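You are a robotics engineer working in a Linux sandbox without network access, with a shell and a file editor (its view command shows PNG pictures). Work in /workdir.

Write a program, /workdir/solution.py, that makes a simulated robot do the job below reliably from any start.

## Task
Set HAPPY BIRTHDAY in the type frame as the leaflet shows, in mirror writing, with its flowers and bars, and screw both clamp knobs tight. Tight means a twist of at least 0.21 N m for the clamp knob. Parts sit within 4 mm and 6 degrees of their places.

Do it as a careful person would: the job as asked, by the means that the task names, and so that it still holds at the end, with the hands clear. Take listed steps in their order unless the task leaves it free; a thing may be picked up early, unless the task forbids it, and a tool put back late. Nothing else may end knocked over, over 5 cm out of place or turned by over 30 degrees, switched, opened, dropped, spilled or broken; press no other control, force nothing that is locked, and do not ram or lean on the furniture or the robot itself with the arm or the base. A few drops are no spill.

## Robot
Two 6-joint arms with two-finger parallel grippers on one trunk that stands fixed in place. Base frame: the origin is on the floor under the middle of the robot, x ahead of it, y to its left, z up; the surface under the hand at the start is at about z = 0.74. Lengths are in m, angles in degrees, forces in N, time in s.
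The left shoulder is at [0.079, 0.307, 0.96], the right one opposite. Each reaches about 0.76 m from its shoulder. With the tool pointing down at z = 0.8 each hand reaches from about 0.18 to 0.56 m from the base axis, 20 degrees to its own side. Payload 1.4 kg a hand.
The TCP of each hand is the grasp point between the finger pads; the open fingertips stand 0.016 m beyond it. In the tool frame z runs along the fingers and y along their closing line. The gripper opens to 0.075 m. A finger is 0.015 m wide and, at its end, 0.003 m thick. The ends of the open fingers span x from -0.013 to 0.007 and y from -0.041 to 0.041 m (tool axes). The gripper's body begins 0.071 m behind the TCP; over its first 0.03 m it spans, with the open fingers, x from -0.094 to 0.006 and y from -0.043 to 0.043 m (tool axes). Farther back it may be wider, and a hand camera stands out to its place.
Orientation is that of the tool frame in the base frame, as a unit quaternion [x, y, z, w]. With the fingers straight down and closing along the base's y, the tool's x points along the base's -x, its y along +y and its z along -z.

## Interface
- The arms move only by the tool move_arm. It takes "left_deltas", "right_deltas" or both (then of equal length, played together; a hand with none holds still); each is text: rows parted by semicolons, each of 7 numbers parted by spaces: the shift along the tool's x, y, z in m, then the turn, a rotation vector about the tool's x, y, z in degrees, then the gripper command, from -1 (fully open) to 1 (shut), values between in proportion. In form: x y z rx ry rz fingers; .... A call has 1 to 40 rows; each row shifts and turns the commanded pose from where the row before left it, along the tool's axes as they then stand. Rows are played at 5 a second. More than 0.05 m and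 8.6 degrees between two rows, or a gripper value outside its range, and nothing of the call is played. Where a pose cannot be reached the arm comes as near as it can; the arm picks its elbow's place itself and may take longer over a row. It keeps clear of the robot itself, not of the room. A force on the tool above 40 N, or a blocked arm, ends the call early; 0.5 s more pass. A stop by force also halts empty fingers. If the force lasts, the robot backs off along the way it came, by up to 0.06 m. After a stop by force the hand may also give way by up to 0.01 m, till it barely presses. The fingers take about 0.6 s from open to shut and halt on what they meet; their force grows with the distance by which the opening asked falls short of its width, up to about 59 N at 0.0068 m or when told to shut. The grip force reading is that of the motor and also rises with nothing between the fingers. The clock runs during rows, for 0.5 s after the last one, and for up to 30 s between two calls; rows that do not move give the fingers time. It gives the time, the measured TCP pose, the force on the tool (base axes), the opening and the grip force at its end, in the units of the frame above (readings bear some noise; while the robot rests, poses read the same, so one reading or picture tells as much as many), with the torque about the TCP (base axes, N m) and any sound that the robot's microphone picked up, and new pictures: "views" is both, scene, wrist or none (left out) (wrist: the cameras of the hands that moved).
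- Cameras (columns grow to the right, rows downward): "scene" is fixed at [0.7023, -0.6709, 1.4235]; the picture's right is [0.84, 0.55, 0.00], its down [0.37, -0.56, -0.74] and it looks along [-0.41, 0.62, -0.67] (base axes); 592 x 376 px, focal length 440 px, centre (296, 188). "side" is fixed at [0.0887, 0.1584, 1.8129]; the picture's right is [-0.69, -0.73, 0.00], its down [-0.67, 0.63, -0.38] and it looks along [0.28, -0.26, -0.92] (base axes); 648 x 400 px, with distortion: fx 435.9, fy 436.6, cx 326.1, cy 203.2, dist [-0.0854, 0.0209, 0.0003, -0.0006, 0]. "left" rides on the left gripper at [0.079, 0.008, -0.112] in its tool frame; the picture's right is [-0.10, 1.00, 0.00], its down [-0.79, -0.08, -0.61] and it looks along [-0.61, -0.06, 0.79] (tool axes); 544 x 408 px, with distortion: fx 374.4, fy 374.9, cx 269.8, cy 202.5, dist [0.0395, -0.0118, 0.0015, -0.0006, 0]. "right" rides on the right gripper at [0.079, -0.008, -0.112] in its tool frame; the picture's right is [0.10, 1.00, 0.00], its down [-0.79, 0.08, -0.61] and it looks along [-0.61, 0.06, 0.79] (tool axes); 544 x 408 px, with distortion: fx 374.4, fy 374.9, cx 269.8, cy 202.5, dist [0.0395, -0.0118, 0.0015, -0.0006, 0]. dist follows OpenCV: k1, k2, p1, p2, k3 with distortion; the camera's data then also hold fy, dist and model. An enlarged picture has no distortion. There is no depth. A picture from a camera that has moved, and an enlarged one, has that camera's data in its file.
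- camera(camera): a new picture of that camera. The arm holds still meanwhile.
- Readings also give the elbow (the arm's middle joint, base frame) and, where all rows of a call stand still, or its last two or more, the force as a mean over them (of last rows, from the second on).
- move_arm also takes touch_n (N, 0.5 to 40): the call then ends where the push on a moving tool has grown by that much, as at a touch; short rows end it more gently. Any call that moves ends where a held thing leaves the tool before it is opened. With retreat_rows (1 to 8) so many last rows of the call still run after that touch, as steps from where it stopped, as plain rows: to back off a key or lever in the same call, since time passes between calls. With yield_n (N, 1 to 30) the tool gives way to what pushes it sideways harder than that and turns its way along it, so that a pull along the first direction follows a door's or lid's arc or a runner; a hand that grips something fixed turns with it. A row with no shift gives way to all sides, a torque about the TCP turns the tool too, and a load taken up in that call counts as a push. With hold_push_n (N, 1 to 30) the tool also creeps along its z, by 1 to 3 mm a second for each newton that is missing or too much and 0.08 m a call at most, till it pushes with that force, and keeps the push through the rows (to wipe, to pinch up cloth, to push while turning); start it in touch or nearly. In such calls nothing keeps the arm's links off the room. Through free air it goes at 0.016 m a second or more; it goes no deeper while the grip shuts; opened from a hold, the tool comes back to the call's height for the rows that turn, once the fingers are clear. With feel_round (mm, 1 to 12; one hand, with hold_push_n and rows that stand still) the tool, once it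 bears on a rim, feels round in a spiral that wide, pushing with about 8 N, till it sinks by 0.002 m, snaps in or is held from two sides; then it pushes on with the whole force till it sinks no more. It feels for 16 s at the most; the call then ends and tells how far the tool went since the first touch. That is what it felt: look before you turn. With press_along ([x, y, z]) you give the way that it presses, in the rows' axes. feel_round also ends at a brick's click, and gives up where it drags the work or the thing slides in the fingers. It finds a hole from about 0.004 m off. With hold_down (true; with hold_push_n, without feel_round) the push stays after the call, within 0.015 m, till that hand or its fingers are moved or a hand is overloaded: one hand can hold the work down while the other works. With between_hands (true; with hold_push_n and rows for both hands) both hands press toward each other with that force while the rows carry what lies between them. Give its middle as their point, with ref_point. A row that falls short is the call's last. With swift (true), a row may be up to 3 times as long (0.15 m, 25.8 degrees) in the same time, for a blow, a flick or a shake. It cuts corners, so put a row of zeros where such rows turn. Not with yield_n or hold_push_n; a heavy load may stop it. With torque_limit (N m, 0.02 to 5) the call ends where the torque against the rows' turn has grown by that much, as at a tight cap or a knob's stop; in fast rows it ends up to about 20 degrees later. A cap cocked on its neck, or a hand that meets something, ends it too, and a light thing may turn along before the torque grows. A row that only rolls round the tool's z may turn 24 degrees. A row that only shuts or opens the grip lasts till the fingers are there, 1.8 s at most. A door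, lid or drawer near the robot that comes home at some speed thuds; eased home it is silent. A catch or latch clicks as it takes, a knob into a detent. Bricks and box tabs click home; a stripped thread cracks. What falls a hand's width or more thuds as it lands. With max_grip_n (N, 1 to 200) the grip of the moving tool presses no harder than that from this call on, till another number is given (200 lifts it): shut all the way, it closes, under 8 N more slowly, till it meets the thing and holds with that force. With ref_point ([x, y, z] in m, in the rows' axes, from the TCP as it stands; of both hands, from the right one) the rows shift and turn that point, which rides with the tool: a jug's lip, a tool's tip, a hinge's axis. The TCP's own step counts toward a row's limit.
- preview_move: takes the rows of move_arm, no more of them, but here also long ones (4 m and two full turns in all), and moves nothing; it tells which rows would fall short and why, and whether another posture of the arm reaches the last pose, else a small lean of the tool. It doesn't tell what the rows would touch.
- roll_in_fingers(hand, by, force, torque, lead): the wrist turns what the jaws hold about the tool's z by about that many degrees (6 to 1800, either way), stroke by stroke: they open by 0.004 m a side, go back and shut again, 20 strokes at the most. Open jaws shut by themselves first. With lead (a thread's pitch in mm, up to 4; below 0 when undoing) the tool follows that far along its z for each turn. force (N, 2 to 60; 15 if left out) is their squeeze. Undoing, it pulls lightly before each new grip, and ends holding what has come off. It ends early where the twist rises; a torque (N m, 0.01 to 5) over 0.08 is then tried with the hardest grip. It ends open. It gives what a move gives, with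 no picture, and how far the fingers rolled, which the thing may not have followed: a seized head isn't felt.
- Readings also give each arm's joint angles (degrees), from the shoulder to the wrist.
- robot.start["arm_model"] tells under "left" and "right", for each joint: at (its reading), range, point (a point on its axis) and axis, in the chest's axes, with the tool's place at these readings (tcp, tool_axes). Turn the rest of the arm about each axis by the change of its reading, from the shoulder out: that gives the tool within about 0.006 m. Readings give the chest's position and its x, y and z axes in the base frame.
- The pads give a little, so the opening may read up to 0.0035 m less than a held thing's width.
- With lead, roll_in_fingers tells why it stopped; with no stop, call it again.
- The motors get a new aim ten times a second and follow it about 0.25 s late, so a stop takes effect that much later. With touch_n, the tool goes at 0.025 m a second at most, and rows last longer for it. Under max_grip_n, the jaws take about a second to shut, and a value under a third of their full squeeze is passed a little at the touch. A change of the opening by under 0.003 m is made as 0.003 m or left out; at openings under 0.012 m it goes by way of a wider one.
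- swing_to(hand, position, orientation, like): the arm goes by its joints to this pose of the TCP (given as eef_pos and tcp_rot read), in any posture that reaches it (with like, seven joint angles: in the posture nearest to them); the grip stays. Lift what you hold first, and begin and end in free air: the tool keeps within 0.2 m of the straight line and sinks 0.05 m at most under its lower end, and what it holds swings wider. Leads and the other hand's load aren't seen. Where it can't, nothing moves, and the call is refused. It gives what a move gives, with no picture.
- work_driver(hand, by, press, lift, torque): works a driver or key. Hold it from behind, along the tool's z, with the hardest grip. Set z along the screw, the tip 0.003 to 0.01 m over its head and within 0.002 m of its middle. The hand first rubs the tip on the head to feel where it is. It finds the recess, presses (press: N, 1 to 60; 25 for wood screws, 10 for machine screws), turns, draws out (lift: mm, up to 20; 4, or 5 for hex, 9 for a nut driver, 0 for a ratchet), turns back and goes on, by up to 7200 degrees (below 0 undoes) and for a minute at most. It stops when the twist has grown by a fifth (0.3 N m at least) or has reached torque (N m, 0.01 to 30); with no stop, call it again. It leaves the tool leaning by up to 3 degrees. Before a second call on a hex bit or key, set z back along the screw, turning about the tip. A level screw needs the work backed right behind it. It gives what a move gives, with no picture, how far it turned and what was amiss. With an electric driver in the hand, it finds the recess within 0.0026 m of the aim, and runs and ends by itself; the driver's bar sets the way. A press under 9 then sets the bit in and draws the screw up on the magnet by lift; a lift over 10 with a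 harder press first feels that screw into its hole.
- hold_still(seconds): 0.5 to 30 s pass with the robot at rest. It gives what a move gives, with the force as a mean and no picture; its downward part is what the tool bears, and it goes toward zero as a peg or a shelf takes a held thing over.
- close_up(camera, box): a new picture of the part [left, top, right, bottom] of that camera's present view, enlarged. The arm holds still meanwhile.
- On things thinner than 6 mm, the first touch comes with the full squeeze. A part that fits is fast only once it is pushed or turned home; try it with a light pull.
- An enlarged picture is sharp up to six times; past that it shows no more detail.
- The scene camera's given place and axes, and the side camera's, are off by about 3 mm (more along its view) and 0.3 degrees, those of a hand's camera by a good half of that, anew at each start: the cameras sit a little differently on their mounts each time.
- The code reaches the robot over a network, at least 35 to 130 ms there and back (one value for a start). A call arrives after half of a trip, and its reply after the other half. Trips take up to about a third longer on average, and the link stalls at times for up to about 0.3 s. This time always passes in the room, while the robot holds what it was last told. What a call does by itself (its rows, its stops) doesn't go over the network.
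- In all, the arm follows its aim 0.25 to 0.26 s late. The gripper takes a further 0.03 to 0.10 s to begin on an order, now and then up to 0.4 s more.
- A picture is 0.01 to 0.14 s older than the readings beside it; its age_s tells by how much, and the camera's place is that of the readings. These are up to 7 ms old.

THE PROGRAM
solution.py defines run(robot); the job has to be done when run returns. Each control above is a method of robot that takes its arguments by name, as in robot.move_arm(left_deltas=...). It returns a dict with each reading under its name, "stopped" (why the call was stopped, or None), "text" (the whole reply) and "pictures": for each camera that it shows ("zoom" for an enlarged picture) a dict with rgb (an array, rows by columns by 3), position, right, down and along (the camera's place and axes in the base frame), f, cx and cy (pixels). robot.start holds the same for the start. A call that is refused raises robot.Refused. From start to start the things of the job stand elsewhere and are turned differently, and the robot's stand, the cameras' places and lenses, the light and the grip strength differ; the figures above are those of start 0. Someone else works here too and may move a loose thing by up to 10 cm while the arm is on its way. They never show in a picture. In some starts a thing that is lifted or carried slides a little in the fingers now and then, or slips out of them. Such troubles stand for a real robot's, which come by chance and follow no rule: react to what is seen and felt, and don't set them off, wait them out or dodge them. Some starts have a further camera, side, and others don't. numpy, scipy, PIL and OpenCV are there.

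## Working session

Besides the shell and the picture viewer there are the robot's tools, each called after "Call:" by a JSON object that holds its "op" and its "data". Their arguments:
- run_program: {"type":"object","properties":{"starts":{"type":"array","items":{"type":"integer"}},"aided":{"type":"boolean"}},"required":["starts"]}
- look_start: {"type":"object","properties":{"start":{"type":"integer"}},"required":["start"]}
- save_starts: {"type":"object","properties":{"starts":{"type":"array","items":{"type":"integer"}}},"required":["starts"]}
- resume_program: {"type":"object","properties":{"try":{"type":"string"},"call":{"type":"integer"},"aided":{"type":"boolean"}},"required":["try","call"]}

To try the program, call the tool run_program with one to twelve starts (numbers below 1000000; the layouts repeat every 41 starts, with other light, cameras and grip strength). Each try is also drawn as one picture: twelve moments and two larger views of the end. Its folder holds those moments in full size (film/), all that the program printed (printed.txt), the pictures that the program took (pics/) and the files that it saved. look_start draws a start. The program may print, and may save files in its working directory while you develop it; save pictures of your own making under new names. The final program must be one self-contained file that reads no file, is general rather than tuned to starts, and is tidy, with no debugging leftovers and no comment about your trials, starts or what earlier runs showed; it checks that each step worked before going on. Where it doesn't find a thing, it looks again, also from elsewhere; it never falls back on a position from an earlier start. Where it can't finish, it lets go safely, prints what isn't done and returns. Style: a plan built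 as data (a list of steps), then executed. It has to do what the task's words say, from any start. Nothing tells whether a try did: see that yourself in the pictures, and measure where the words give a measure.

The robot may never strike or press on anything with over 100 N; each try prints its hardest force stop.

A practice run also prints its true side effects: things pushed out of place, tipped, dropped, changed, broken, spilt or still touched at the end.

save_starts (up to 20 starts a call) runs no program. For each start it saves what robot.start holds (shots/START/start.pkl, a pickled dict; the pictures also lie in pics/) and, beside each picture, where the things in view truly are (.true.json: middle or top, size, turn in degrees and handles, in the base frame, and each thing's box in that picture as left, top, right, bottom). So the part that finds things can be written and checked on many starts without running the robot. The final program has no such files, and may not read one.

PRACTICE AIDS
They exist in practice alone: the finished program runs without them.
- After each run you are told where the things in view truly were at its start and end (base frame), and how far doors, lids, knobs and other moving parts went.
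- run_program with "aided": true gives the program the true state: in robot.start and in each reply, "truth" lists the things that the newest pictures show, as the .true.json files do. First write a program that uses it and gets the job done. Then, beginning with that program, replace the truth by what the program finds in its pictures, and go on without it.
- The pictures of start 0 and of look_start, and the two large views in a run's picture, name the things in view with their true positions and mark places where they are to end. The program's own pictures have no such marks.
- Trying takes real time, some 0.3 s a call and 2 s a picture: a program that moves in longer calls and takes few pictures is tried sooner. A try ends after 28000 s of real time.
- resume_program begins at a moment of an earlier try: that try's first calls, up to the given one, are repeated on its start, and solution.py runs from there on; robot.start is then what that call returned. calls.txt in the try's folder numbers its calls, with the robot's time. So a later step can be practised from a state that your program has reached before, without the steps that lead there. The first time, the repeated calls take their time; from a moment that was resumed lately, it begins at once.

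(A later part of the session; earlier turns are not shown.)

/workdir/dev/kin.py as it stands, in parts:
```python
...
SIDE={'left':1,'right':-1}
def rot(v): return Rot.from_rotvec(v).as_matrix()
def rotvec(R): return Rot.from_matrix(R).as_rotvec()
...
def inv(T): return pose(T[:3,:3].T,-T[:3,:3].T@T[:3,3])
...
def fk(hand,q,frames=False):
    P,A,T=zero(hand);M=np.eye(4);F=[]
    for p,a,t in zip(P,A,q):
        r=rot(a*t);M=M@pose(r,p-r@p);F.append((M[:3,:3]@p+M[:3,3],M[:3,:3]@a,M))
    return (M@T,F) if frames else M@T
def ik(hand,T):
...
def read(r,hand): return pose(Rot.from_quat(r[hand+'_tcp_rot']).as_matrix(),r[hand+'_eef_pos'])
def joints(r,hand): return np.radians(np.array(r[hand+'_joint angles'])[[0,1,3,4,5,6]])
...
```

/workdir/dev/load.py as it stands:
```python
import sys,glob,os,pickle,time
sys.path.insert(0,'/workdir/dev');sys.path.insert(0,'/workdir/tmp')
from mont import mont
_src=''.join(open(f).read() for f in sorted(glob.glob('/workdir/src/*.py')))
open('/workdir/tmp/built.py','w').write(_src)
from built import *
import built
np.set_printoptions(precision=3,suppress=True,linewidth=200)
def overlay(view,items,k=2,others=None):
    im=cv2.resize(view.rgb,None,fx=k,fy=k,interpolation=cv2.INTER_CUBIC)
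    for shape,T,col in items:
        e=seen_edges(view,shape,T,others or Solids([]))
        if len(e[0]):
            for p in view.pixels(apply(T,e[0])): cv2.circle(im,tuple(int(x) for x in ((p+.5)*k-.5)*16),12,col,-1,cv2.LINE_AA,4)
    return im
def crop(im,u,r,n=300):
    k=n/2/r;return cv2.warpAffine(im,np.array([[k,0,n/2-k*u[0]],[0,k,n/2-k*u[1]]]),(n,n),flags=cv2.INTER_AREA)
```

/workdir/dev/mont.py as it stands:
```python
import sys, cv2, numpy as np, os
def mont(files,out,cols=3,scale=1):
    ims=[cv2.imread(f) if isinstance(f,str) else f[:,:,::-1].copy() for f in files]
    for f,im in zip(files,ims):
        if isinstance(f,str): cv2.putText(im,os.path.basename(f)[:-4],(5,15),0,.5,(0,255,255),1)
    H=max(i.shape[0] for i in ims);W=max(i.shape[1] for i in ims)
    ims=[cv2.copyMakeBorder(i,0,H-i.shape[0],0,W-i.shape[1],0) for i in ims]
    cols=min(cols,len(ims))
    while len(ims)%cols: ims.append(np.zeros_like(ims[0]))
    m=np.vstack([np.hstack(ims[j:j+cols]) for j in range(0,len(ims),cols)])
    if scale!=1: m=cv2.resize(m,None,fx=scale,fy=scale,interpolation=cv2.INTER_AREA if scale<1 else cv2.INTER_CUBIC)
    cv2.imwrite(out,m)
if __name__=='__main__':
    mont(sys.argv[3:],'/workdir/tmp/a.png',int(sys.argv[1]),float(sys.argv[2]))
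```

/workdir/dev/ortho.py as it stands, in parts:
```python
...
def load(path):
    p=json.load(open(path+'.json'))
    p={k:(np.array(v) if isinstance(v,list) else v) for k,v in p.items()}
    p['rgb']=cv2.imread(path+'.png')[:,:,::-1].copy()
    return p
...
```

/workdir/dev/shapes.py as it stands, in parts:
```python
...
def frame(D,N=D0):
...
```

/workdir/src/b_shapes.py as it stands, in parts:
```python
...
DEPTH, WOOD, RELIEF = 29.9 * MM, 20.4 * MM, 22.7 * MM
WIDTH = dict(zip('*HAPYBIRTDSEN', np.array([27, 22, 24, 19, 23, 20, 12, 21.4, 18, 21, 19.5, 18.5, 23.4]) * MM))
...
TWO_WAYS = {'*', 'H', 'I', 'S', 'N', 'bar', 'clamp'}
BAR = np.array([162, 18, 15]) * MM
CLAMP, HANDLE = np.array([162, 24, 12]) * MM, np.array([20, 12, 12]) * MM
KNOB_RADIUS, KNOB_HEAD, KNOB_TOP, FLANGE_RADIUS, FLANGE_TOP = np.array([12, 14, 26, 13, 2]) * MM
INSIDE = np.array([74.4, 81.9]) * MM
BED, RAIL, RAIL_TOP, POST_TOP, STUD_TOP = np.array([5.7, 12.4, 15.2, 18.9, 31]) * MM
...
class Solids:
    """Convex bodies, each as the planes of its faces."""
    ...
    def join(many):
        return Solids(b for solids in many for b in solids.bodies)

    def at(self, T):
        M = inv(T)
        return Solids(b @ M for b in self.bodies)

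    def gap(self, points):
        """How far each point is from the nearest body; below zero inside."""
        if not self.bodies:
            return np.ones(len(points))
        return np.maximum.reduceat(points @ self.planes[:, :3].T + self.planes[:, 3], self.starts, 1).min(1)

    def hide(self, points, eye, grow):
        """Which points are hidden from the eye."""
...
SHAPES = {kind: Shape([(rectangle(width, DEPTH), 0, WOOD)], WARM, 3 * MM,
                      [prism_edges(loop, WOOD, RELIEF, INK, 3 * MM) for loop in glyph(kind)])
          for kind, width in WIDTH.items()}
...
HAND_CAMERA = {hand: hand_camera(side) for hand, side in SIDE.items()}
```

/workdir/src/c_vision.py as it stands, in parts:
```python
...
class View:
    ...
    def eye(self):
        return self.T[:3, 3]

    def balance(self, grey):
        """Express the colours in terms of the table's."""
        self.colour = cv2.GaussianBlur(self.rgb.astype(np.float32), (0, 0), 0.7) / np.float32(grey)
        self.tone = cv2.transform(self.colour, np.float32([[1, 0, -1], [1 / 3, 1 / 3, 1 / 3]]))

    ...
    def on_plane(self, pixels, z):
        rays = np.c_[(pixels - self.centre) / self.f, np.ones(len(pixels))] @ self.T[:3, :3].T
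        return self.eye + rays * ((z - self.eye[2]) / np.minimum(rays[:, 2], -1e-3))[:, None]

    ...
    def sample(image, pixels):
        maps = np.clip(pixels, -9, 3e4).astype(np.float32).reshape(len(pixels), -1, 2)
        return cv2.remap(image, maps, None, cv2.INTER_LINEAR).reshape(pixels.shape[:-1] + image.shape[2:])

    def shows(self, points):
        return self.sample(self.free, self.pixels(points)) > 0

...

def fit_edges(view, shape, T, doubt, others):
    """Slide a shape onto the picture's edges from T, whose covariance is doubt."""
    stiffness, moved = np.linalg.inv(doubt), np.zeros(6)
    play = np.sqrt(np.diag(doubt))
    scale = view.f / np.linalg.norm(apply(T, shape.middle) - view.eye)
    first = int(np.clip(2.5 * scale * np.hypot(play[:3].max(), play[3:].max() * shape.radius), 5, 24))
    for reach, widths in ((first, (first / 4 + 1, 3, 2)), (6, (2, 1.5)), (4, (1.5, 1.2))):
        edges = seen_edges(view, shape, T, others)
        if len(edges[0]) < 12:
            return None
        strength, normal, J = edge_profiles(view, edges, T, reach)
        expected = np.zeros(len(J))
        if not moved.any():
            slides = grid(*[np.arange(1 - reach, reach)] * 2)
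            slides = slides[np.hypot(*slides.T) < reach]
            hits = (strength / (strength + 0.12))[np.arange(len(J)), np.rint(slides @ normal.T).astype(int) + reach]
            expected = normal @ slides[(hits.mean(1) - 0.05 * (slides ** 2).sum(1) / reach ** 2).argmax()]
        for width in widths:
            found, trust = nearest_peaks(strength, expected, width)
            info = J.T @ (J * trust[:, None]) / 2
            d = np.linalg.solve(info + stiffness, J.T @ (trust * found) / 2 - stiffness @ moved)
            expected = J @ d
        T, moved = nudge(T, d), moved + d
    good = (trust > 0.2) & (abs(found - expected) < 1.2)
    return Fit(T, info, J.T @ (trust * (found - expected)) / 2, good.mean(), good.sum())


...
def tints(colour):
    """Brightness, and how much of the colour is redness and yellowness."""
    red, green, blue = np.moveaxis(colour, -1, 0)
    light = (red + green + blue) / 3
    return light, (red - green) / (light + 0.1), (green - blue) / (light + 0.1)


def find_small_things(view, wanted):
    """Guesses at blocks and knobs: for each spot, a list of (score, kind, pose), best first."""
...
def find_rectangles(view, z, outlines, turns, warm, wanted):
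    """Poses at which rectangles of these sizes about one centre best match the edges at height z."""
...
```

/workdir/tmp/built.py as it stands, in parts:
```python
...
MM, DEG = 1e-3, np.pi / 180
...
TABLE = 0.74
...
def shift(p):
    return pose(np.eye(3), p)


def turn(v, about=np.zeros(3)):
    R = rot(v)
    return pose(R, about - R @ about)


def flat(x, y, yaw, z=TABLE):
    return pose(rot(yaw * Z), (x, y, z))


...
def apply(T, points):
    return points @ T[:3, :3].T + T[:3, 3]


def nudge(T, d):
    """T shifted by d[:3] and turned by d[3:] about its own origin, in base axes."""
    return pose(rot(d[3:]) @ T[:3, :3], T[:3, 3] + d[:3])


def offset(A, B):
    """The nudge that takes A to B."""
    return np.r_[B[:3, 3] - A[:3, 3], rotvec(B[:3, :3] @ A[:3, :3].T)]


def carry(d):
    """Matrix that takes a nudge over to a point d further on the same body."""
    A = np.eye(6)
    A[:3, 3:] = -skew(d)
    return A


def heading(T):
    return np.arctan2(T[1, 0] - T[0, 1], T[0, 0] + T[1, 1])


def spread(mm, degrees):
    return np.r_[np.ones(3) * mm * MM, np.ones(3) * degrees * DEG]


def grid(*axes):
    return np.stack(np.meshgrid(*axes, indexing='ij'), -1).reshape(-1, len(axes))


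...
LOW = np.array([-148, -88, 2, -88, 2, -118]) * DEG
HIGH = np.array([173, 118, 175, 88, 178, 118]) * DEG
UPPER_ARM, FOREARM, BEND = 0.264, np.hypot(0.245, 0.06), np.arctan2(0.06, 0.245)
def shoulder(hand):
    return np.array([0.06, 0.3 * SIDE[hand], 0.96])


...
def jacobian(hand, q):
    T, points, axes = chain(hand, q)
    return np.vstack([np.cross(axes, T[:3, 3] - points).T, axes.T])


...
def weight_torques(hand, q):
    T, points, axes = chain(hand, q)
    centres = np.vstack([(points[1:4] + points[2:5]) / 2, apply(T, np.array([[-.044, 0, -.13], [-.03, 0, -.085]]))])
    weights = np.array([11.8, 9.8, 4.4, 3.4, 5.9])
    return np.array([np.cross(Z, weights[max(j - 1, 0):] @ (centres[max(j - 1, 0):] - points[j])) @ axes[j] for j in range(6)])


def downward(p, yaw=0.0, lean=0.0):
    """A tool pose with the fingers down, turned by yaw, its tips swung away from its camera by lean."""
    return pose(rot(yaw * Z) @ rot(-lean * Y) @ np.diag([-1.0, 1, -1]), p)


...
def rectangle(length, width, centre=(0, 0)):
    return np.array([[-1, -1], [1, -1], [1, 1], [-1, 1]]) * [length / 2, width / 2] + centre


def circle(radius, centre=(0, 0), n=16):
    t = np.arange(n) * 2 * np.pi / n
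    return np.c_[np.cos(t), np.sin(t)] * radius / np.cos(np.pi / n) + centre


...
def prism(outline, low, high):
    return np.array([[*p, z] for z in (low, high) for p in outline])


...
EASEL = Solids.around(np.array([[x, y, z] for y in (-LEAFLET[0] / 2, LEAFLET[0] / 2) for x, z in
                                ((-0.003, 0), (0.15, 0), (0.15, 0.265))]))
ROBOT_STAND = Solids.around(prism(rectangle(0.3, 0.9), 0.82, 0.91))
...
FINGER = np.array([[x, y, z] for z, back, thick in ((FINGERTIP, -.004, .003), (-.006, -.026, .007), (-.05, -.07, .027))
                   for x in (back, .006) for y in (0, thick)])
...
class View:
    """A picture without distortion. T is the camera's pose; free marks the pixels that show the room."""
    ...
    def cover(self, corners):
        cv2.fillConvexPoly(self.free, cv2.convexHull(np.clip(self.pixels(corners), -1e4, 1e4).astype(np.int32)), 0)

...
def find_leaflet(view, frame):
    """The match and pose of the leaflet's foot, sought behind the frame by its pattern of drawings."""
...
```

```bash
cd /workdir; python3 - <<'E'
s=open('src/b_shapes.py').read()
s=s.replace("np.array([162, 24, 12]) * MM, np.array([20, 12, 12]) * MM","np.array([162, 24, 13]) * MM, np.array([23.5, 12, 14]) * MM").replace("np.array([12, 14, 26, 13, 2])","np.array([12.5, 12, 22.7, 13.9, 1.5])")
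open('src/b_shapes.py','w').write(s)
s=open('src/c_vision.py').read()
s=s.replace('''def fit_edges(view, shape, T, doubt, others):
    """Slide a shape onto the picture's edges from T, whose covariance is doubt."""
    stiffness, moved = np.linalg.inv(doubt), np.zeros(6)
    play = np.sqrt(np.diag(doubt))
    scale = view.f / np.linalg.norm(apply(T, shape.middle) - view.eye)
    first = int(np.clip(2.5 * scale * np.hypot(play[:3].max(), play[3:].max() * shape.radius), 5, 24))
''','''def fit_edges(view, shape, T, doubt, play, others):
    """Slide a shape onto the picture's edges from T, whose covariance is doubt, seeking as far as play."""
    stiffness, moved = np.linalg.inv(doubt), np.zeros(6)
    first = int(np.clip(2 + play * view.f / np.linalg.norm(apply(T, shape.middle) - view.eye), 5, 24))
''')
open('src/c_vision.py','w').write(s)
E
cat > src/d_world.py <<'E'
# ---------------------------------------------------------------- what is where

MOUNT, ZERO, FLEX, LASH, LENS, LOCAL = range(6)
ARM_DOUBT = np.array([spread(3, 1), np.array([1.5, 1.5, 2, 2.5, 2.5, 3]) * DEG, np.array([0, .06, .06, .3, .3, .3]) * DEG,
                      np.full(6, 0.05 * DEG), spread(1.7, 0.2), np.full(6, 0.08 * DEG)])
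PLAY = np.array([0.17, 0.05, 0.04, 0.09, 0.1, 0.07]) * DEG
LYING_FLAT = np.r_[20 * MM, 20 * MM, 0.15 * MM, 0.15 * DEG, 0.15 * DEG, 30 * DEG]
STOCK = {'bar': 2, 'clamp': 1, 'knob': 2, **{kind: '**HAPPYBIRTHDAYSEN'.count(kind) for kind in WIDTH}}
LEAST_SHARE = {'frame': 0.4, 'clamp': 0.45, 'bar': 0.55, 'knob': 0.5}
GATE = 35


@dataclass(eq=False)
class Thing:
    kind: str
    T: np.ndarray
    detail: float = 0.0
    missed: int = 0
    placed: bool = False

    @property
    def shape(self):
        return SHAPES[self.kind]

    @property
    def middle(self):
        return apply(self.T, self.shape.middle)

    @property
    def solids(self):
        return self.shape.solids.at(self.T)


def likenesses(kind, T, near):
    """Of the poses in which a thing at T looks the same, the one most like near."""
    if kind == 'knob':
        return T @ turn(heading(inv(T) @ near) * Z)
    return T @ turn(np.pi * Z) if kind in TWO_WAYS and T[:3, 0] @ near[:3, 0] < 0 else T


class World:
    """A Kalman filter over the poses of the things and the errors of the arms and cameras."""

    def __init__(self, fixed_cameras):
        self.cov, self.slots, self.errors = np.zeros((0, 0)), {}, {}
        self.things, self.frame, self.easel, self.grey, self.joints = [], None, Solids([]), {}, {}
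        for camera in fixed_cameras:
            self.errors[camera] = np.zeros(6)
            self.renew(camera, spread(4, 0.3))
        for hand in SIDE:
            self.errors[hand] = np.zeros((6, 6))
            self.errors[hand][LASH] = PLAY
            self.renew(hand, ARM_DOUBT.ravel())

    def renew(self, key, doubt):
        """Forget how sure the filter was about key."""
        if key not in self.slots:
            self.slots[key] = len(self.cov) + np.arange(len(doubt))
            self.cov = np.pad(self.cov, (0, len(doubt)))
        i = self.slots[key]
        self.cov[i], self.cov[:, i] = 0, 0
        self.cov[i, i] = doubt ** 2

    def add(self, thing, doubt=LYING_FLAT):
        if thing not in self.things:
            self.things.append(thing)
        self.renew(thing, doubt)
        return thing

    def remove(self, thing):
        self.things.remove(thing)
        gone = self.slots.pop(thing)
        self.cov = np.delete(np.delete(self.cov, gone, 0), gone, 1)
        self.slots = {key: i - 6 * (i[0] > gone[0]) for key, i in self.slots.items()}

    def loosen(self, thing, mm, degrees):
        i = self.slots[thing][[0, 1, 5]]
        self.cov[i, i] += np.array([mm * MM, mm * MM, degrees * DEG]) ** 2

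    def loose(self, kind):
        return [thing for thing in self.things if thing.kind == kind and not thing.placed]

    def lacking(self):
        return [kind for kind, n in STOCK.items() if sum(thing.kind == kind for thing in self.things) < n]

    def solids(self, without=(), near=None, within=0.0):
        return Solids.join([self.easel] + [thing.solids for thing in self.things if thing not in without and (
            near is None or np.linalg.norm(thing.T[:2, 3] - near[:2]) < within + thing.shape.radius)])

    def floor(self, p):
        inside = self.frame is not None and (abs(apply(inv(self.frame.T), p)[:2]) < INSIDE).all()
        return TABLE + BED * inside

    # The arms as they truly stand.

    def note_joints(self, hand, q, lash):
        if hand in self.joints:
            moved = abs(q - self.joints[hand][0])
            keep = np.exp(-moved.max() / (15 * DEG)) * np.where(moved > 0.15 * DEG, 0.85, 0.99)
            i = self.slots[hand].reshape(6, 6)[LOCAL]
            self.errors[hand][LOCAL] *= keep
            self.cov[i] *= keep[:, None]
            self.cov[:, i] *= keep
            self.cov[i, i] += ARM_DOUBT[LOCAL] ** 2 * (1 - keep ** 2)
        self.joints[hand] = q, lash

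    def mount(self, hand):
        return nudge(shift(shoulder(hand)), self.errors[hand][MOUNT]) @ shift(-shoulder(hand))

    def bends(self, hand, q, lash):
        e = self.errors[hand]
        return e[ZERO] + e[FLEX] * weight_torques(hand, q) - e[LASH] * lash + e[LOCAL]

    def angles(self, hand):
        q, lash = self.joints[hand]
        return q + self.bends(hand, q, lash)

    def tool(self, hand):
        return self.mount(hand) @ fk(hand, self.angles(hand))

    def angles_for(self, hand, T):
        return ik(hand, inv(self.mount(hand)) @ T)

    def strain(self, hand, T):
        q = self.angles_for(hand, T)
        return np.where(q[..., 2] > BEND + 12 * DEG, strain(q - self.errors[hand][ZERO]), np.inf)

    def lens(self, hand):
        return nudge(HAND_CAMERA[hand], self.errors[hand][LENS])

    def aim(self, view):
        """Give the view its camera's pose; return how that pose depends on the filter's state."""
        name = view.camera
        if name not in SIDE:
            view.T = nudge(view.nominal, self.errors[name])
            return np.eye(6)
        tool, (q, lash) = self.tool(name), self.joints[name]
        view.T = tool @ self.lens(name)
        J = carry(view.eye - tool[:3, 3]) @ jacobian(name, self.angles(name))
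        return np.hstack([carry(view.eye - shoulder(name)), J, J * weight_torques(name, q), -J * lash,
                          np.kron(np.eye(2), tool[:3, :3]), J])

    # Learning from pictures.

    def relation(self, view, thing):
        """State indices, their effect on the pose in which the view sees the thing, and that pose's covariance."""
        J = self.aim(view)
        J = np.hstack([np.eye(6), -carry(thing.T[:3, 3] - view.eye) @ J])
        i = np.r_[self.slots[thing], self.slots[view.camera]]
        return i, J, J @ self.cov[np.ix_(i, i)] @ J.T

    def absorb(self, view, thing, fit):
        """Take a fit in, unless it disagrees with what is known."""
        i, J, S = self.relation(view, thing)
        sight, rough = thing.middle - view.eye, {'knob': 3, 'clamp': 2}.get(thing.kind, 1)
        noise = np.diag(spread(0.15 * rough, 0.15 * rough * MM / thing.shape.radius / DEG) ** 2)
        noise[:3, :3] += np.outer(sight, sight) * (0.15 * rough * MM / thing.shape.radius) ** 2
        r = offset(thing.T, likenesses(thing.kind, fit.T, thing.T))
        r = r + np.linalg.solve(fit.info + np.diag(spread(100, 60) ** -2), fit.pull)
        gain = np.linalg.solve(np.eye(6) + fit.info @ (S + noise), fit.info)
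        if r @ gain @ r > GATE:
            return False
        cross = self.cov[:, i] @ J.T
        step = cross @ gain @ r
        self.cov -= cross @ ((gain + gain.T) / 2) @ cross.T
        for key, slot in self.slots.items():
            if isinstance(key, Thing):
                key.T = nudge(key.T, step[slot])
            else:
                self.errors[key] += step[slot].reshape(self.errors[key].shape)
        self.aim(view)
        thing.missed = 0
        return True

    def prepare(self, view):
        """Place the view's camera and balance its colours on the bare table."""
        self.aim(view)
        pixels = grid(*[np.linspace(4, n - 5, 40) for n in view.size])
        points = view.on_plane(pixels, TABLE)
        bare = ((points[:, :2] > (0.28, -0.5)) & (points[:, :2] < (0.7, 0.5))).all(1) & (view.sample(view.free, pixels) > 0)
        bare[bare] = ~self.solids().hide(points[bare], view.eye, 5 * MM)
        if bare.sum() > 60 or view.camera not in self.grey:
            self.grey[view.camera] = np.median(view.sample(view.rgb, pixels[bare] if bare.any() else pixels), 0) + 1.0
        view.balance(self.grey[view.camera])

    def around(self, T, kind, without):
        return self.solids(without, T[:3, 3], SHAPES[kind].radius + 0.06)

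    def track(self, view, thing):
        S = self.relation(view, thing)[2]
        play = 2.5 * np.sqrt(S.diagonal()[:3].max() + S[5, 5] * thing.shape.radius ** 2)
        if play > 0.025 or view.detail(thing.middle) < 0.3 or not view.shows(apply(thing.T, thing.shape.edges[:, :3])).any():
            return False
        fit = fit_edges(view, thing.shape, thing.T, 2 * S + np.diag(spread(0.4, 0.3 * MM / thing.shape.radius / DEG) ** 2), play,
                        self.around(thing.T, thing.kind, [thing]))
        return self.convincing(thing.kind, fit) and self.absorb(view, thing, fit)

    @staticmethod
    def convincing(kind, fit):
        return fit is not None and fit.share > LEAST_SHARE.get(kind, 0.55) and fit.count >= 15

    def take_guess(self, view, options, seen, only_known):
        """Fit the best of these (score, kind, pose) guesses at one spot, and match it with a known thing or add it."""
        spot = options[0][2][:3, 3]
        detail = float(view.detail(spot))
        rivals = [t for t in self.things if t is not self.frame and np.linalg.norm(t.T[:2, 3] - spot[:2]) < 0.018]
        surer = [t.kind for t in rivals if t.detail > detail]
        if any(t in seen for t in rivals):
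            return
        fits = []
        for score, kind, T in sorted(options, key=lambda o: -o[0] - 0.2 * (o[1] in surer))[:3]:
            if score > max(0.45, options[0][0] - 0.1 - 0.2 * (kind in surer)):
                probe = self.add(Thing(kind, T), np.r_[1.5 * MM, 1.5 * MM, LYING_FLAT[2:5], 4 * DEG])
                S = self.relation(view, probe)[2]
                self.remove(probe)
                if self.floor(spot) > TABLE:
                    T = shift(view.on_plane(view.pixels(apply(T, WOOD * Z)[None]), TABLE + BED + WOOD)[0] - apply(T, WOOD * Z)) @ T
                fit = fit_edges(view, SHAPES[kind], T, S + np.diag(spread(0.5, 0.5) ** 2), 4 * MM, self.around(T, kind, rivals))
                if self.convincing(kind, fit):
                    fits.append((score + fit.share + 0.2 * (kind in surer), kind, fit))
        if not fits:
            return
        _, kind, fit = max(fits, key=lambda entry: entry[0])
        spot = fit.T[:3, 3]
        known = [t for t in self.things if t.kind == kind and t not in seen and np.linalg.norm(t.T[:3, 3] - spot) < 0.05]
        thing = next((t for t in sorted(known, key=lambda t: np.linalg.norm(t.T[:3, 3] - spot)) if self.absorb(view, t, fit)), None)
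        if thing is None:
            if only_known or any(t.placed for t in rivals) or (surer and detail < 1):
                return
            thing = self.add(Thing(kind, flat(*spot[:2], heading(fit.T), self.floor(spot))))
            if not self.absorb(view, thing, fit):
                return self.remove(thing)
            for rival in rivals:
                self.remove(rival)
        thing.detail = max(thing.detail, detail)
        seen.add(thing)

    def find_bars(self, view, kind, seen):
        size, known = BAR if kind == 'bar' else CLAMP, Solids.join(t.solids for t in self.things if t in seen or t.placed)

        def wanted(points):
            return ~self.easel.hide(points, view.eye, 0.01) & (self.frame.solids.gap(points - 0.01 * Z) > 0.002)

        for T in find_rectangles(view, size[2], [size[:2]], np.arange(0, 180, 3) * DEG, kind == 'bar', wanted):
            top = apply(T, grid(np.linspace(-0.07, 0.07, 15), [-0.004, 0.004], [size[2]]))
            shown = top[view.shows(top) & ~self.easel.hide(top, view.eye, 0.01)]
            if len(shown) < 20 or known.gap(top - 0.004 * Z).min() < 0:
                continue
            _, red, yellow = tints(view.sample(view.colour, view.pixels(shown)))
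            if np.mean(red > 0.2 if kind == 'bar' else (red < 0.2) & (yellow < 0.25)) > 0.8:
                self.take_guess(view, [(0.7, kind, T)], seen, False)
                known = Solids.join(t.solids for t in self.things if t in seen or t.placed)

    def observe(self, view):
        """Learn from a prepared view; return the things that it showed."""
        seen = set()

        def wanted(point):
            placed = Solids.join(thing.solids for thing in self.things if thing.placed and thing is not self.frame)
            return not self.easel.hide(point[None], view.eye, 0.015)[0] and placed.gap(point[None] - 0.01 * Z)[0] > 0.002

        unsure = np.sqrt(self.relation(view, self.frame)[2].diagonal()[:3].max()) > 4 * MM
        for only_known in (True, False)[not unsure:]:
            if not (unsure and only_known) and self.track(view, self.frame):
                seen.add(self.frame)
            for options in find_small_things(view, wanted):
                self.take_guess(view, options, seen, only_known)
        seen.update([thing for thing in self.things if thing not in seen and self.track(view, thing)])
        for thing in [t for t in self.things if t not in seen and not t.placed]:
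            top = apply(thing.T, thing.shape.corners[thing.shape.corners[:, 2] > 0.01] * [1.1, 1.1, 1])
            clear = view.shows(top) & ~self.around(thing.T, thing.kind, [thing]).hide(top, view.eye, 0)
            if view.camera in SIDE and clear.mean() > 0.7 and view.detail(thing.middle) > 0.8:
                thing.missed += 1
        for kind in ('bar', 'clamp'):
            if kind in self.lacking() or any(thing.missed for thing in self.loose(kind)):
                self.find_bars(view, kind, seen)
        for thing in [t for t in self.things if t.missed > 1]:
            self.remove(thing)
        return seen

    def find_frame(self, view):
        """Seek the frame and the leaflet behind it; return whether the frame was found."""
        outlines, fits = [2 * INSIDE, 2 * (INSIDE + RAIL)], []
        for T in find_rectangles(view, RAIL_TOP, outlines, np.arange(-15, 16, 2.5) * DEG, False, lambda p: abs(p[:, 1]) < 0.4)[:3]:
            fit = fit_edges(view, SHAPES['frame'], T, np.diag(spread(4, 1) ** 2), 4 * MM, Solids([]))
            if fit is not None and fit.share > 0.5 and fit.count > 80:
                fits.append(fit)
        if fits:
            fit = max(fits, key=lambda f: f.count)
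            self.frame = self.add(Thing('frame', flat(*fit.T[:2, 3], heading(fit.T)), placed=True))
            self.absorb(view, self.frame, fit)
        return bool(fits)


E
```

```text
(no output)
```

```bash
cd /workdir; cat > tmp/s1.py <<'E'
import sys;sys.path.insert(0,'dev')
from load import *
ims=[]
for k,c in ((0,'scene'),(3,'scene'),(7,'scene'),(0,'side'),(8,'scene'),(4,'side')):
    v=View(pickle.load(open(f'shots/{k}/start.pkl','rb'))['pictures'][c],c);im=np.clip((v.rgb/255.)**.6*255,0,255).astype(np.uint8).copy()
    for z in (.893,.84):
        P=np.c_[rectangle(.23,.8,(0.005,0)),[z]*4];cv2.polylines(im,[v.pixels(P).astype(np.int32)],True,(0,255,0))
    ims.append(im)
mont(ims,'tmp/a.png',3,.9)
E
python3 tmp/s1.py
```

```text
(no output)
```

View /workdir/tmp/a.png

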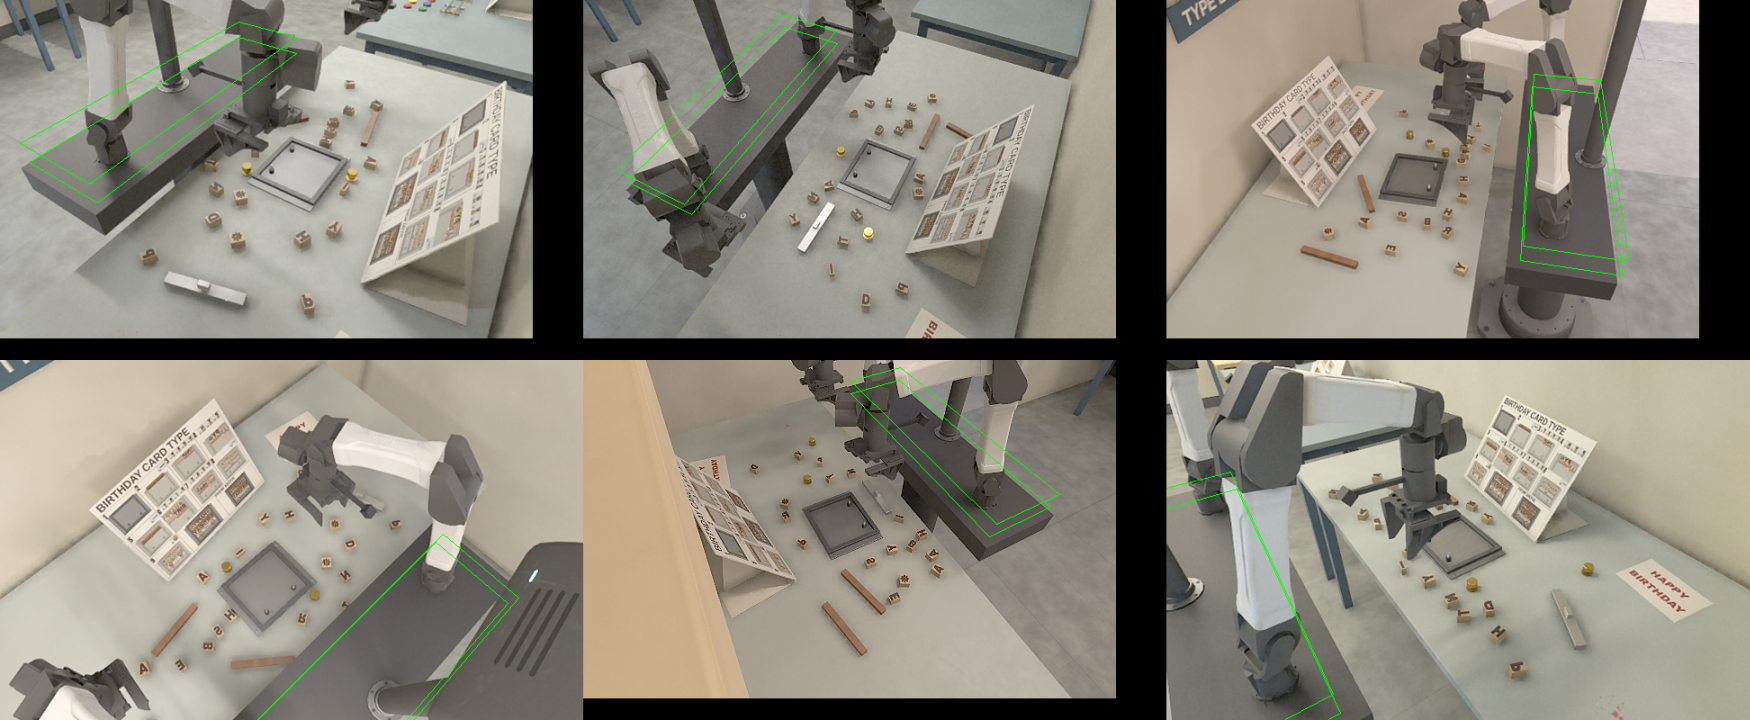

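```bash
cd /workdir; cat > src/e_arm.py <<'E'
# ---------------------------------------------------------------- moving an arm

FULL_OPENING = 0.075
CRUISE = TABLE + 0.046
# A moving joint stays behind its aim by  way * (a + b |load|) + c load + d;  a, b, c, d in degrees:
FRICTION = np.array([[.25, 0, 0, 0], [.4, .1, -.03, 0], [.45, .05, 0, 0], [.55, .1, 0, 0], [.55, .1, 0, 0], [.55, .1, 0, 0]]) * DEG
FRICTION_DOUBT = np.array([[.1, 0, 0, .03], [.2, .04, .06, .1], [.2, .05, .06, .1]] + [[.2, .1, .15, .08]] * 3) * DEG
SCATTER = np.array([0.12, 0.25, 0.28, 0.14, 0.14, 0.14]) * DEG
JOINT_SETS = np.array(list(itertools.product((False, True), repeat=6)))


class Trouble(Exception):
    """A step did not go as it should."""


class Dropped(Trouble):
    """The held thing is no longer between the fingers."""


def outline_points(corners, step):
    """Points on the edges of a convex body."""
    faces = np.unique(ConvexHull(corners).equations.round(7), axis=0)
    on = (abs(corners @ faces[:, :3].T + faces[:, 3]) < 1e-6).astype(int)
    return np.vstack([np.linspace(corners[a], corners[b], int(np.linalg.norm(corners[a] - corners[b]) / step) + 2)
                      for a, b in np.argwhere(np.triu(on @ on.T, 1) >= 2)])


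FINGER_POINTS = np.unique(np.vstack([outline_points(FINGER[:8], 5 * MM), outline_points(FINGER[4:], 15 * MM)]).round(5), axis=0)
PALM = prism(rectangle(0.1, 0.11, (-0.044, 0)), -0.1, -0.068)
HAND_POINTS = np.vstack([outline_points(PALM, 0.025), prism(rectangle(0.036, 0.05, (0.082, 0)), -0.135, -0.097),
                         prism(circle(0.04, (-0.044, 0), 8), -0.2, -0.14)])


def hand_points(*openings):
    return np.vstack([HAND_POINTS] + [(FINGER_POINTS + Y * w / 2) * [1, s, 1] for w in openings for s in (-1, 1)])


def eased(n):
    """n rising shares of a way, slow at both ends."""
    pace = np.minimum(1, np.minimum(np.arange(n) + 1, n - np.arange(n) - 0.4) / 2.5)
    return np.cumsum(pace) / pace.sum()


class Arm:
    """One arm. Poses given to it are true poses; it makes up for the joints' errors, play and friction."""

    def __init__(self, robot, world, hand):
        self.robot, self.world, self.hand = robot, world, hand
        self.friction = FRICTION.copy()
        self.friction_cov = np.array([np.diag(d ** 2) for d in FRICTION_DOUBT])
        self.opening, self.held, self.grasp = FULL_OPENING, None, None
        self.q, self.lash = None, np.zeros(6)
        self.read(robot.start)
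        self.command = fk(hand, self.q)

    @property
    def tool(self):
        return self.world.tool(self.hand)

    def read(self, reply):
        q = np.array(reply[self.hand + '_joint angles'])[[0, 1, 3, 4, 5, 6]] * DEG
        J = jacobian(self.hand, q)[:3]
        miss = reply[self.hand + '_eef_pos'] - fk(self.hand, q)[:3, 3]
        q = q + J.T @ np.linalg.solve(J @ J.T + 0.02 * np.eye(3), miss)
        if self.q is not None:
            self.lash = np.clip(self.lash + (q - self.q) / PLAY, -1, 1)
        self.q, self.width, self.reply = q, reply[self.hand + '_grip_width'], reply
        self.world.note_joints(self.hand, q, self.lash)

    def drag_terms(self, q, way):
        load = weight_torques(self.hand, q)
        return np.c_[way, way * abs(load), load, np.ones(6)]

    def learn_friction(self, way):
        behind = ik(self.hand, self.command) - self.q
        for j, terms in enumerate(self.drag_terms(self.q, way)):
            self.friction_cov[j, 3, 3] += (0.15 * SCATTER[j]) ** 2
            miss, gain = behind[j] - terms @ self.friction[j], self.friction_cov[j] @ terms
            if way[j]:
                doubt = terms @ gain + SCATTER[j] ** 2 + miss ** 2 / 4
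                self.friction[j] += gain * miss / doubt
                self.friction_cov[j] -= np.outer(gain, gain) / doubt

    def send(self, poses, rest=0, **options):
        """Play commanded poses as rows, then rest rows."""
        rows, fingers, before = [], 1 - 2 * self.opening / FULL_OPENING, self.command
        for T in poses:
            step = inv(before) @ T
            spin = rotvec(step[:3, :3])
            n = int(max(np.linalg.norm(step[:3, 3]) / 0.048, np.linalg.norm(spin) / (8.4 * DEG))) + 1
            rows += [[*(step[:3, 3] @ rot(spin * k / n) / n), *(spin / n / DEG), fingers] for k in range(n)]
            before = T
        rows += [[0, 0, 0, 0, 0, 0, fingers]] * rest
        for k in range(0, len(rows), 40):
            text = ';'.join(' '.join(f'{v:.7f}' for v in row) for row in rows[k:k + 40])
            self.read(self.robot.move_arm(**{self.hand + '_deltas': text}, **options))
            if self.reply['stopped']:
                return self.after_stop()
        self.command = before

    def after_stop(self):
        reason = self.reply['stopped']
        self.command = fk(self.hand, self.q)
        self.command_known = False
        raise (Dropped if self.held and self.width < self.held_width - 4 * MM else Trouble)(f'the {self.hand} arm stopped: {reason}')

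    def swing(self, q):
        """Go by the joints to these readings; afterwards the commanded pose is known exactly."""
        T = fk(self.hand, q)
        self.robot.swing_to(hand=self.hand, position=T[:3, 3].tolist(), orientation=Rotation.from_matrix(T[:3, :3]).as_quat().tolist(),
                            like=(np.insert(q, 2, 0) / DEG).tolist())
        self.command, self.command_known = T, True
        self.send([], rest=2)

    def follow(self, path, rest=2, touching=False):
        """Lead the true joint angles through path, aiming ahead of each joint by its friction."""
        before, q, way, ways, aims = self.world.angles(self.hand), self.q, np.zeros(6), [], []
        start, roam = self.q, abs(np.array(path) - before).max(0)
        for angles in path:
            way = np.where((abs(angles - before) > 0.004 * DEG) & (roam > 0.06 * DEG), np.sign(angles - before), way)
            lash = np.where(way == 0, self.lash, way)
            q = angles - self.world.bends(self.hand, q + angles - before, lash)
            if not aims:
                aims.append(start + (self.drag_terms(start, 0.8 * way) * self.friction).sum(1))
            aims.append(q + (self.drag_terms(q, way) * self.friction).sum(1))
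            ways.append(way)
            before = angles
        lowest = np.maximum(LOW + DEG, [-9, -9, BEND + 8 * DEG, -9, -9, -9])
        self.send([fk(self.hand, np.clip(aim, lowest, HIGH - DEG)) for aim in aims], rest)
        last = np.vstack([start, *path])[-4:]
        sure = (way * (self.q - start) > 0.3 * DEG) & (np.array(ways[-3:]) == way).all(0)
        self.lash = np.where(abs(last[-1] - last[0]) > 0.5 * DEG, way, self.lash) if len(path) > 3 else self.lash
        self.world.joints[self.hand] = self.q, self.lash
        if not touching:
            self.learn_friction(way * sure)

    def glide(self, *goals, pace=10 * MM, **options):
        """Move the tool along straight lines through these poses."""
        T, path = self.tool, []
        for goal in goals:
            d = offset(T, goal)
            n = int(max(np.linalg.norm(d[:3]) / pace, np.linalg.norm(d[3:]) / (0.35 * DEG * pace / MM))) + 2
            path += [self.world.angles_for(self.hand, nudge(T, d * share)) for share in eased(n)]
            T = goal
        self.follow(path, **options)

    def settle(self, goal, tolerance, point=np.zeros(3), tries=4, **options):
        """Trim the pose until the tool's point is within tolerance (a nudge) of where goal has it.

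        Each joint that is moved brings its own scatter, so only the most useful ones are.
        """
        for attempt in range(tries + 1):
            T, angles = self.tool, self.world.angles(self.hand)
            miss = offset(T @ shift(point), goal @ shift(point)) / tolerance
            J = carry(T[:3, :3] @ point) @ jacobian(self.hand, angles) / tolerance[:, None]
            choices = []
            for used in JOINT_SETS:
                A = J * used
                step = np.linalg.solve(A.T @ A + np.eye(6) / (8 * DEG) ** 2, A.T @ miss)
                choices.append((((miss - A @ step) ** 2).sum() + 0.5 * ((A * SCATTER) ** 2).sum(), step))
            step = min(choices, key=lambda choice: choice[0])[1]
            if abs(miss).max() < 1 or attempt == tries or not step.any():
                return abs(miss).max()
            self.follow([angles + step * share for share in ((0.6, 1) if abs(step).max() > DEG else (1,))], rest=1, **options)

    def bulk(self):
        """Points on the hand and on what it holds, in the tool's frame."""
        points = hand_points(self.opening, self.width)
        return np.vstack([points, apply(self.grasp, self.held.shape.corners)]) if self.held else points

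    def route(self, q0, q1):
        """Joint angles from q0 to q1 that pass just over the things on the table; None if something is in the way."""
        mount, points = self.world.mount(self.hand), self.bulk()
        room = Solids.join([self.world.easel, ROBOT_STAND])
        poses = [mount @ fk(self.hand, q) for q in np.linspace(q0, q1, 9)]
        length = max(max(np.linalg.norm(d[:3]) / 0.045, np.linalg.norm(d[3:]) / (8 * DEG)) for d in map(offset, poses, poses[1:]))
        low, high = [apply(T, points)[:, 2].min() for T in (poses[0], poses[-1])]
        margin = min(0.012, *[room.gap(apply(T, points)).min() - 0.004 for T in (poses[0], poses[-1])])
        path = []
        for share in eased(int(8 * length) + 4):
            q = q0 + (q1 - q0) * share
            T = mount @ fk(self.hand, q)
            lift = low + (high - low) * share - apply(T, points)[:, 2].min()
            lifted = shift(lift * Z) @ T
            if lift > 0 or np.isfinite(self.world.strain(self.hand, lifted)):
                q = self.world.angles_for(self.hand, lifted)
            if room.gap(apply(mount @ fk(self.hand, q), points)).min() < margin:
                return None
            path.append(q)
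        return path

    def rise(self):
        """Lift the hand straight up till it is above everything on the table."""
        lack = CRUISE - apply(self.tool, self.bulk())[:, 2].min()
        if lack > 6 * MM:
            self.glide(shift(lack * Z) @ self.tool, rest=1)
        if not self.command_known:
            self.swing(self.q)

    def travel(self, goal):
        """Go through free air to a pose above the things."""
        self.rise()
        q0, q1 = self.world.angles(self.hand), self.world.angles_for(self.hand, goal)
        path = self.route(q0, q1)
        for radius, height in ((0.36, 0.86), (0.32, 1.0)):
            if path is None:
                azimuth = -SIDE[self.hand] * np.clip((q0[0] + q1[0]) / 2, -40 * DEG, 50 * DEG)
                via = ik(self.hand, downward(shoulder(self.hand) * [1, 1, 0] + rot(azimuth * Z) @ [radius, 0, height], azimuth))
                via[5] = (q0[5] + q1[5]) / 2
                legs = [self.route(q0, via), self.route(via, q1)]
                path = None if None in legs else legs[0] + legs[1]
        if path is None:
            raise Trouble(f'no free way for the {self.hand} arm')
        self.follow(path)

    def home(self):
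        s = SIDE[self.hand]
        return downward([0.21, 0.45 * s, 0.98], 45 * DEG * s)

    def park(self):
        if np.linalg.norm(offset(self.tool, self.home())[:3]) > 0.04:
            self.travel(self.home())

    def fingers(self, opening):
        self.opening = float(np.clip(opening, 0, FULL_OPENING))
        self.send([], rest=1)


E
cat > src/g_job.py <<'E'
# ---------------------------------------------------------------- the job

class Typesetter:
    def __init__(self, robot):
        self.robot = robot
        self.cameras = [name for name in robot.start['pictures'] if name not in SIDE]
        self.world = World(self.cameras)
        self.arms = {hand: Arm(robot, self.world, hand) for hand in SIDE}

    # Looking.

    def overview(self, camera):
        """Enlarged parts of a fixed camera's picture, joined into one view of the table."""
        whole = View(self.robot.start['pictures'][camera], camera)
        points = grid(np.arange(0.16, 0.82, 0.02), np.arange(-0.5, 0.6, 0.02), [TABLE])
        pixels = whole.pixels(points[whole.shows(points)])
        zoom = np.clip(1.5 / MM * np.linalg.norm(whole.eye - points.mean(0)) / whole.f, 2, 4)
        size, tile = np.array(whole.size), np.array(whole.size) / zoom
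        low, high = pixels.min(0), pixels.max(0)
        rgb = np.zeros((*np.rint(size * zoom).astype(int)[::-1], 3), np.uint8)
        free = np.zeros(rgb.shape[:2], np.uint8)
        counts = np.ceil((high - low) / (0.92 * tile)).astype(int)
        for corner in grid(*map(np.linspace, low, high - tile, counts)):
            corner = np.clip(corner, 0, size - tile)
            if ((pixels > corner) & (pixels < corner + tile)).all(1).sum() < 25:
                continue
            reply = self.robot.close_up(camera=camera, box=[int(v) for v in (*corner, *(corner + tile))])
            part = View(reply['pictures']['zoom'], camera)
            k = whole.f * zoom / part.f
            warp = np.c_[k * np.eye(2), (whole.centre + 0.5) * zoom - 0.5 - k * part.centre]
            mask = cv2.erode(cv2.warpAffine(part.free, warp, free.shape[::-1], flags=cv2.INTER_NEAREST), np.ones((5, 5))) > 0
            rgb[mask], free[mask] = cv2.warpAffine(part.rgb, warp, free.shape[::-1], flags=cv2.INTER_CUBIC)[mask], 1
        cx, cy = (whole.centre + 0.5) * zoom
        return View({**self.robot.start['pictures'][camera], 'rgb': rgb, 'free': free, 'dist': None,
                     'f': whole.f * zoom, 'cx': cx, 'cy': cy}, camera)

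    def look(self, arm):
        """Take a picture with the arm's camera and learn from it; return the things that it showed."""
        view = View(self.robot.camera(camera=arm.hand)['pictures'][arm.hand], arm.hand)
        self.world.aim(view)
        tool = arm.tool
        margin = np.array([[x, y, z] for x in (-.0015, .0015) for y in (-.0015, .002) for z in (-.0015, .0015)])
        for s in (-1, 1):
            view.cover(apply(tool, ((FINGER[:, None] + margin).reshape(-1, 3) + Y * arm.width / 2) * [1, s, 1]))
        view.cover(apply(tool, prism(rectangle(0.096, 0.14, (-0.042, 0)), -0.09, -0.056)))
        self.world.prepare(view)
        if self.world.frame is None and not self.world.find_frame(view):
            return set()
        return self.world.observe(view)

    def viewpoint(self, arm, spot, distance, roll):
        """A pose from which the arm's camera looks down on a spot, with the wrist's roll near the one given."""
        room, options = Solids.join([self.world.easel, ROBOT_STAND]), []
        for yaw, lean, nearer in grid(np.arange(-180, 180, 15) * DEG, np.arange(-30, 31, 10) * DEG, [1, 0.85, 1.2]):
            T = downward(np.zeros(3), yaw, lean)
            sight = T[:3, :3] @ [-0.45, 0, 0.893]
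            T[:3, 3] = spot - sight * distance * nearer - T[:3, :3] @ HAND_CAMERA[arm.hand][:3, 3]
            options.append((T, (np.arccos(-sight[2]) / (20 * DEG)) ** 2 + abs(nearer - 1) * 3))
        poses, costs = map(np.array, zip(*options))
        costs += self.world.strain(arm.hand, poses) + ((self.world.angles_for(arm.hand, poses)[:, 5] - roll) / (35 * DEG)) ** 2
        for k in np.argsort(costs)[:np.isfinite(costs).sum()]:
            points = apply(poses[k], arm.bulk())
            if points[:, 2].min() > CRUISE + 0.015 and room.gap(points).min() > 0.03 and (points[:, 1] * SIDE[arm.hand]).min() > -0.25:
                return poses[k]
        return None

    def take_turn(self, hand):
        """The arm of this hand, with the other one out of its way."""
        for other in self.arms.values():
            if other.hand != hand:
                other.park()
        return self.arms[hand]

    def look_at(self, hand, spot, distance, roll=0.0):
        goal = self.viewpoint(self.arms[hand], spot, distance, roll)
        if goal is None:
            return set()
        arm = self.take_turn(hand)
        arm.travel(goal)
        return self.look(arm)

    def look_from_afar(self):
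        for camera in self.cameras:
            view = self.overview(camera)
            self.world.prepare(view)
            if self.world.frame is not None or self.world.find_frame(view):
                if not self.world.easel.bodies:
                    self.find_easel()
                self.world.observe(view)

    def find_easel(self):
        found = []
        for camera in self.cameras:
            view = View(self.robot.camera(camera=camera)['pictures'][camera], camera)
            self.world.prepare(view)
            found.append(find_leaflet(view, self.world.frame.T))
        self.world.easel = EASEL.at(max(found, key=lambda entry: entry[0])[1])

    def survey(self):
        """Find the frame and the parts, and learn each arm's errors from views all over its side of the table."""
        for arm in self.arms.values():
            arm.swing(ik(arm.hand, arm.home()))
        self.look_from_afar()
        for hand, s in SIDE.items():
            for x, y, distance, roll in ((-0.1, 0.42, 0.33, 20), (0.12, 0.4, 0.33, 90), (0.12, 0.2, 0.3, -90), (-0.12, 0.2, 0.3, 80),
                                         (-0.14, 0, 0.28, -10), (0.13, 0, 0.3, 60), (0, 0, 0.24, -50)):
                spot = self.world.frame.T[:3, 3] + [x, y * s, 0]
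                self.look_at(hand, spot, distance, roll * DEG)


E
cat > dev/rec.py <<'E'

import pickle as _pickle, time as _time
class _Rec:
    def __init__(s,robot):
        s._r=robot;s.start=robot.start;s.Refused=robot.Refused;s._f=open('log.pkl','wb');_pickle.dump(robot.start,s._f)
    def __getattr__(s,name):
        fn=getattr(s._r,name)
        def call(**kw):
            r=fn(**kw);_pickle.dump((name,kw,r),s._f);s._f.flush();return r
        return call
E
cat > dev/x1.py <<'E'

def run(robot):
    np.set_printoptions(precision=2,suppress=True,linewidth=200)
    out=open('out.txt','w');t0=_time.time()
    job=Typesetter(_Rec(robot));job.survey()
    w=job.world
    print(w.lacking(),len(w.things),w.frame.T[:2,3],'%.0f s'%(_time.time()-t0))
    rng=np.random.default_rng(0)
    for h,s in SIDE.items():
        arm=job.take_turn(h);F=w.frame.T[:3,3]
        for k in range(4):
            for _ in range(999):
                T=turn(-20*DEG*Y,F)@downward(F+[0,0,.06],-90*DEG*s,rng.uniform(0,25)*DEG);T[:3,3]=F+[rng.uniform(-.01,.04),rng.uniform(-.06,.06),.05]
                if w.strain(h,T)<3: break
            arm.travel(shift(.03*Z)@T)
            def show(tag,G):
                a=offset(G,arm.tool);job.look(arm);b=offset(G,arm.tool)
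                print(h,tag,(a/spread(1,1)).round(1),'seen',((b-a)/spread(1,1)).round(1),(arm.q/DEG).round(0)[2],file=out,flush=True)
            show('hover',shift(.03*Z)@T)
            arm.glide(T);show('down ',T)
            n=arm.reply['clock'];arm.settle(T,np.r_[1*MM,1*MM,1.5*MM,[1*DEG]*3],.016*Z);show('set %.1f'%(arm.reply['clock']-n),T)
            T=shift(.005*Y)@T;arm.glide(T);show('side ',T)
            T=shift(.02*Z)@T;arm.glide(T);show('up   ',T)
        print((arm.friction/DEG).T,file=out)
E
cat > dev/build.sh <<'E'
#!/bin/sh
cd /workdir; cat src/*.py "$@" > solution.py; python3 -m pyflakes solution.py 2>/dev/null; python3 -c "import ast;ast.parse(open('solution.py').read())"
E
chmod +x dev/build.sh; dev/build.sh dev/rec.py dev/x1.py; time python3 -c "
import solution as s, numpy as np, kin
" 2>&1 | tail -1; cd dev; python3 -c "
from load import *
import kin
for h in SIDE:
    q=np.array([10,40,60,30,60,50])*DEG;print(abs(fk(h,q)-kin.fk(h,q)).max(),ik(h,fk(h,q))/DEG,weight_torques(h,q))
print(abs(downward([0,0,0],.3,.4)-kin.tool([0,0,0],np.degrees(.3),np.degrees(.4),np.degrees(.3))).max(),len(hand_points(.03)),len(SHAPES['frame'].edges))
for T in (kin.tool([.40,-.02,.83],90),kin.tool([.53,-.04,.83],90,25,90),kin.tool([.25,-.3,.83],0)): print(weight_torques('right',ik('right',T)))
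"
```

```text
ModuleNotFoundError: No module named 'kin'
3.3306690738754696e-16 [10. 40. 60. 30. 60. 50.] [ 0.     10.6643  5.6752  0.9936  0.2291 -0.0655]
3.3306690738754696e-16 [10. 40. 60. 30. 60. 50.] [ 0.     10.6643  5.6752  0.9936  0.2291 -0.0655]
1.1102230246251565e-16 242 724
[ 0.     10.5098  4.5122 -0.057  -0.0598  0.    ]
[ 0.     11.8807  4.9398  0.2497  0.1585  0.    ]
[ 0.      4.046   3.6426 -0.0826 -0.     -0.    ]
real	0m0.415s
user	0m0.567s
sys	0m0.039s
```

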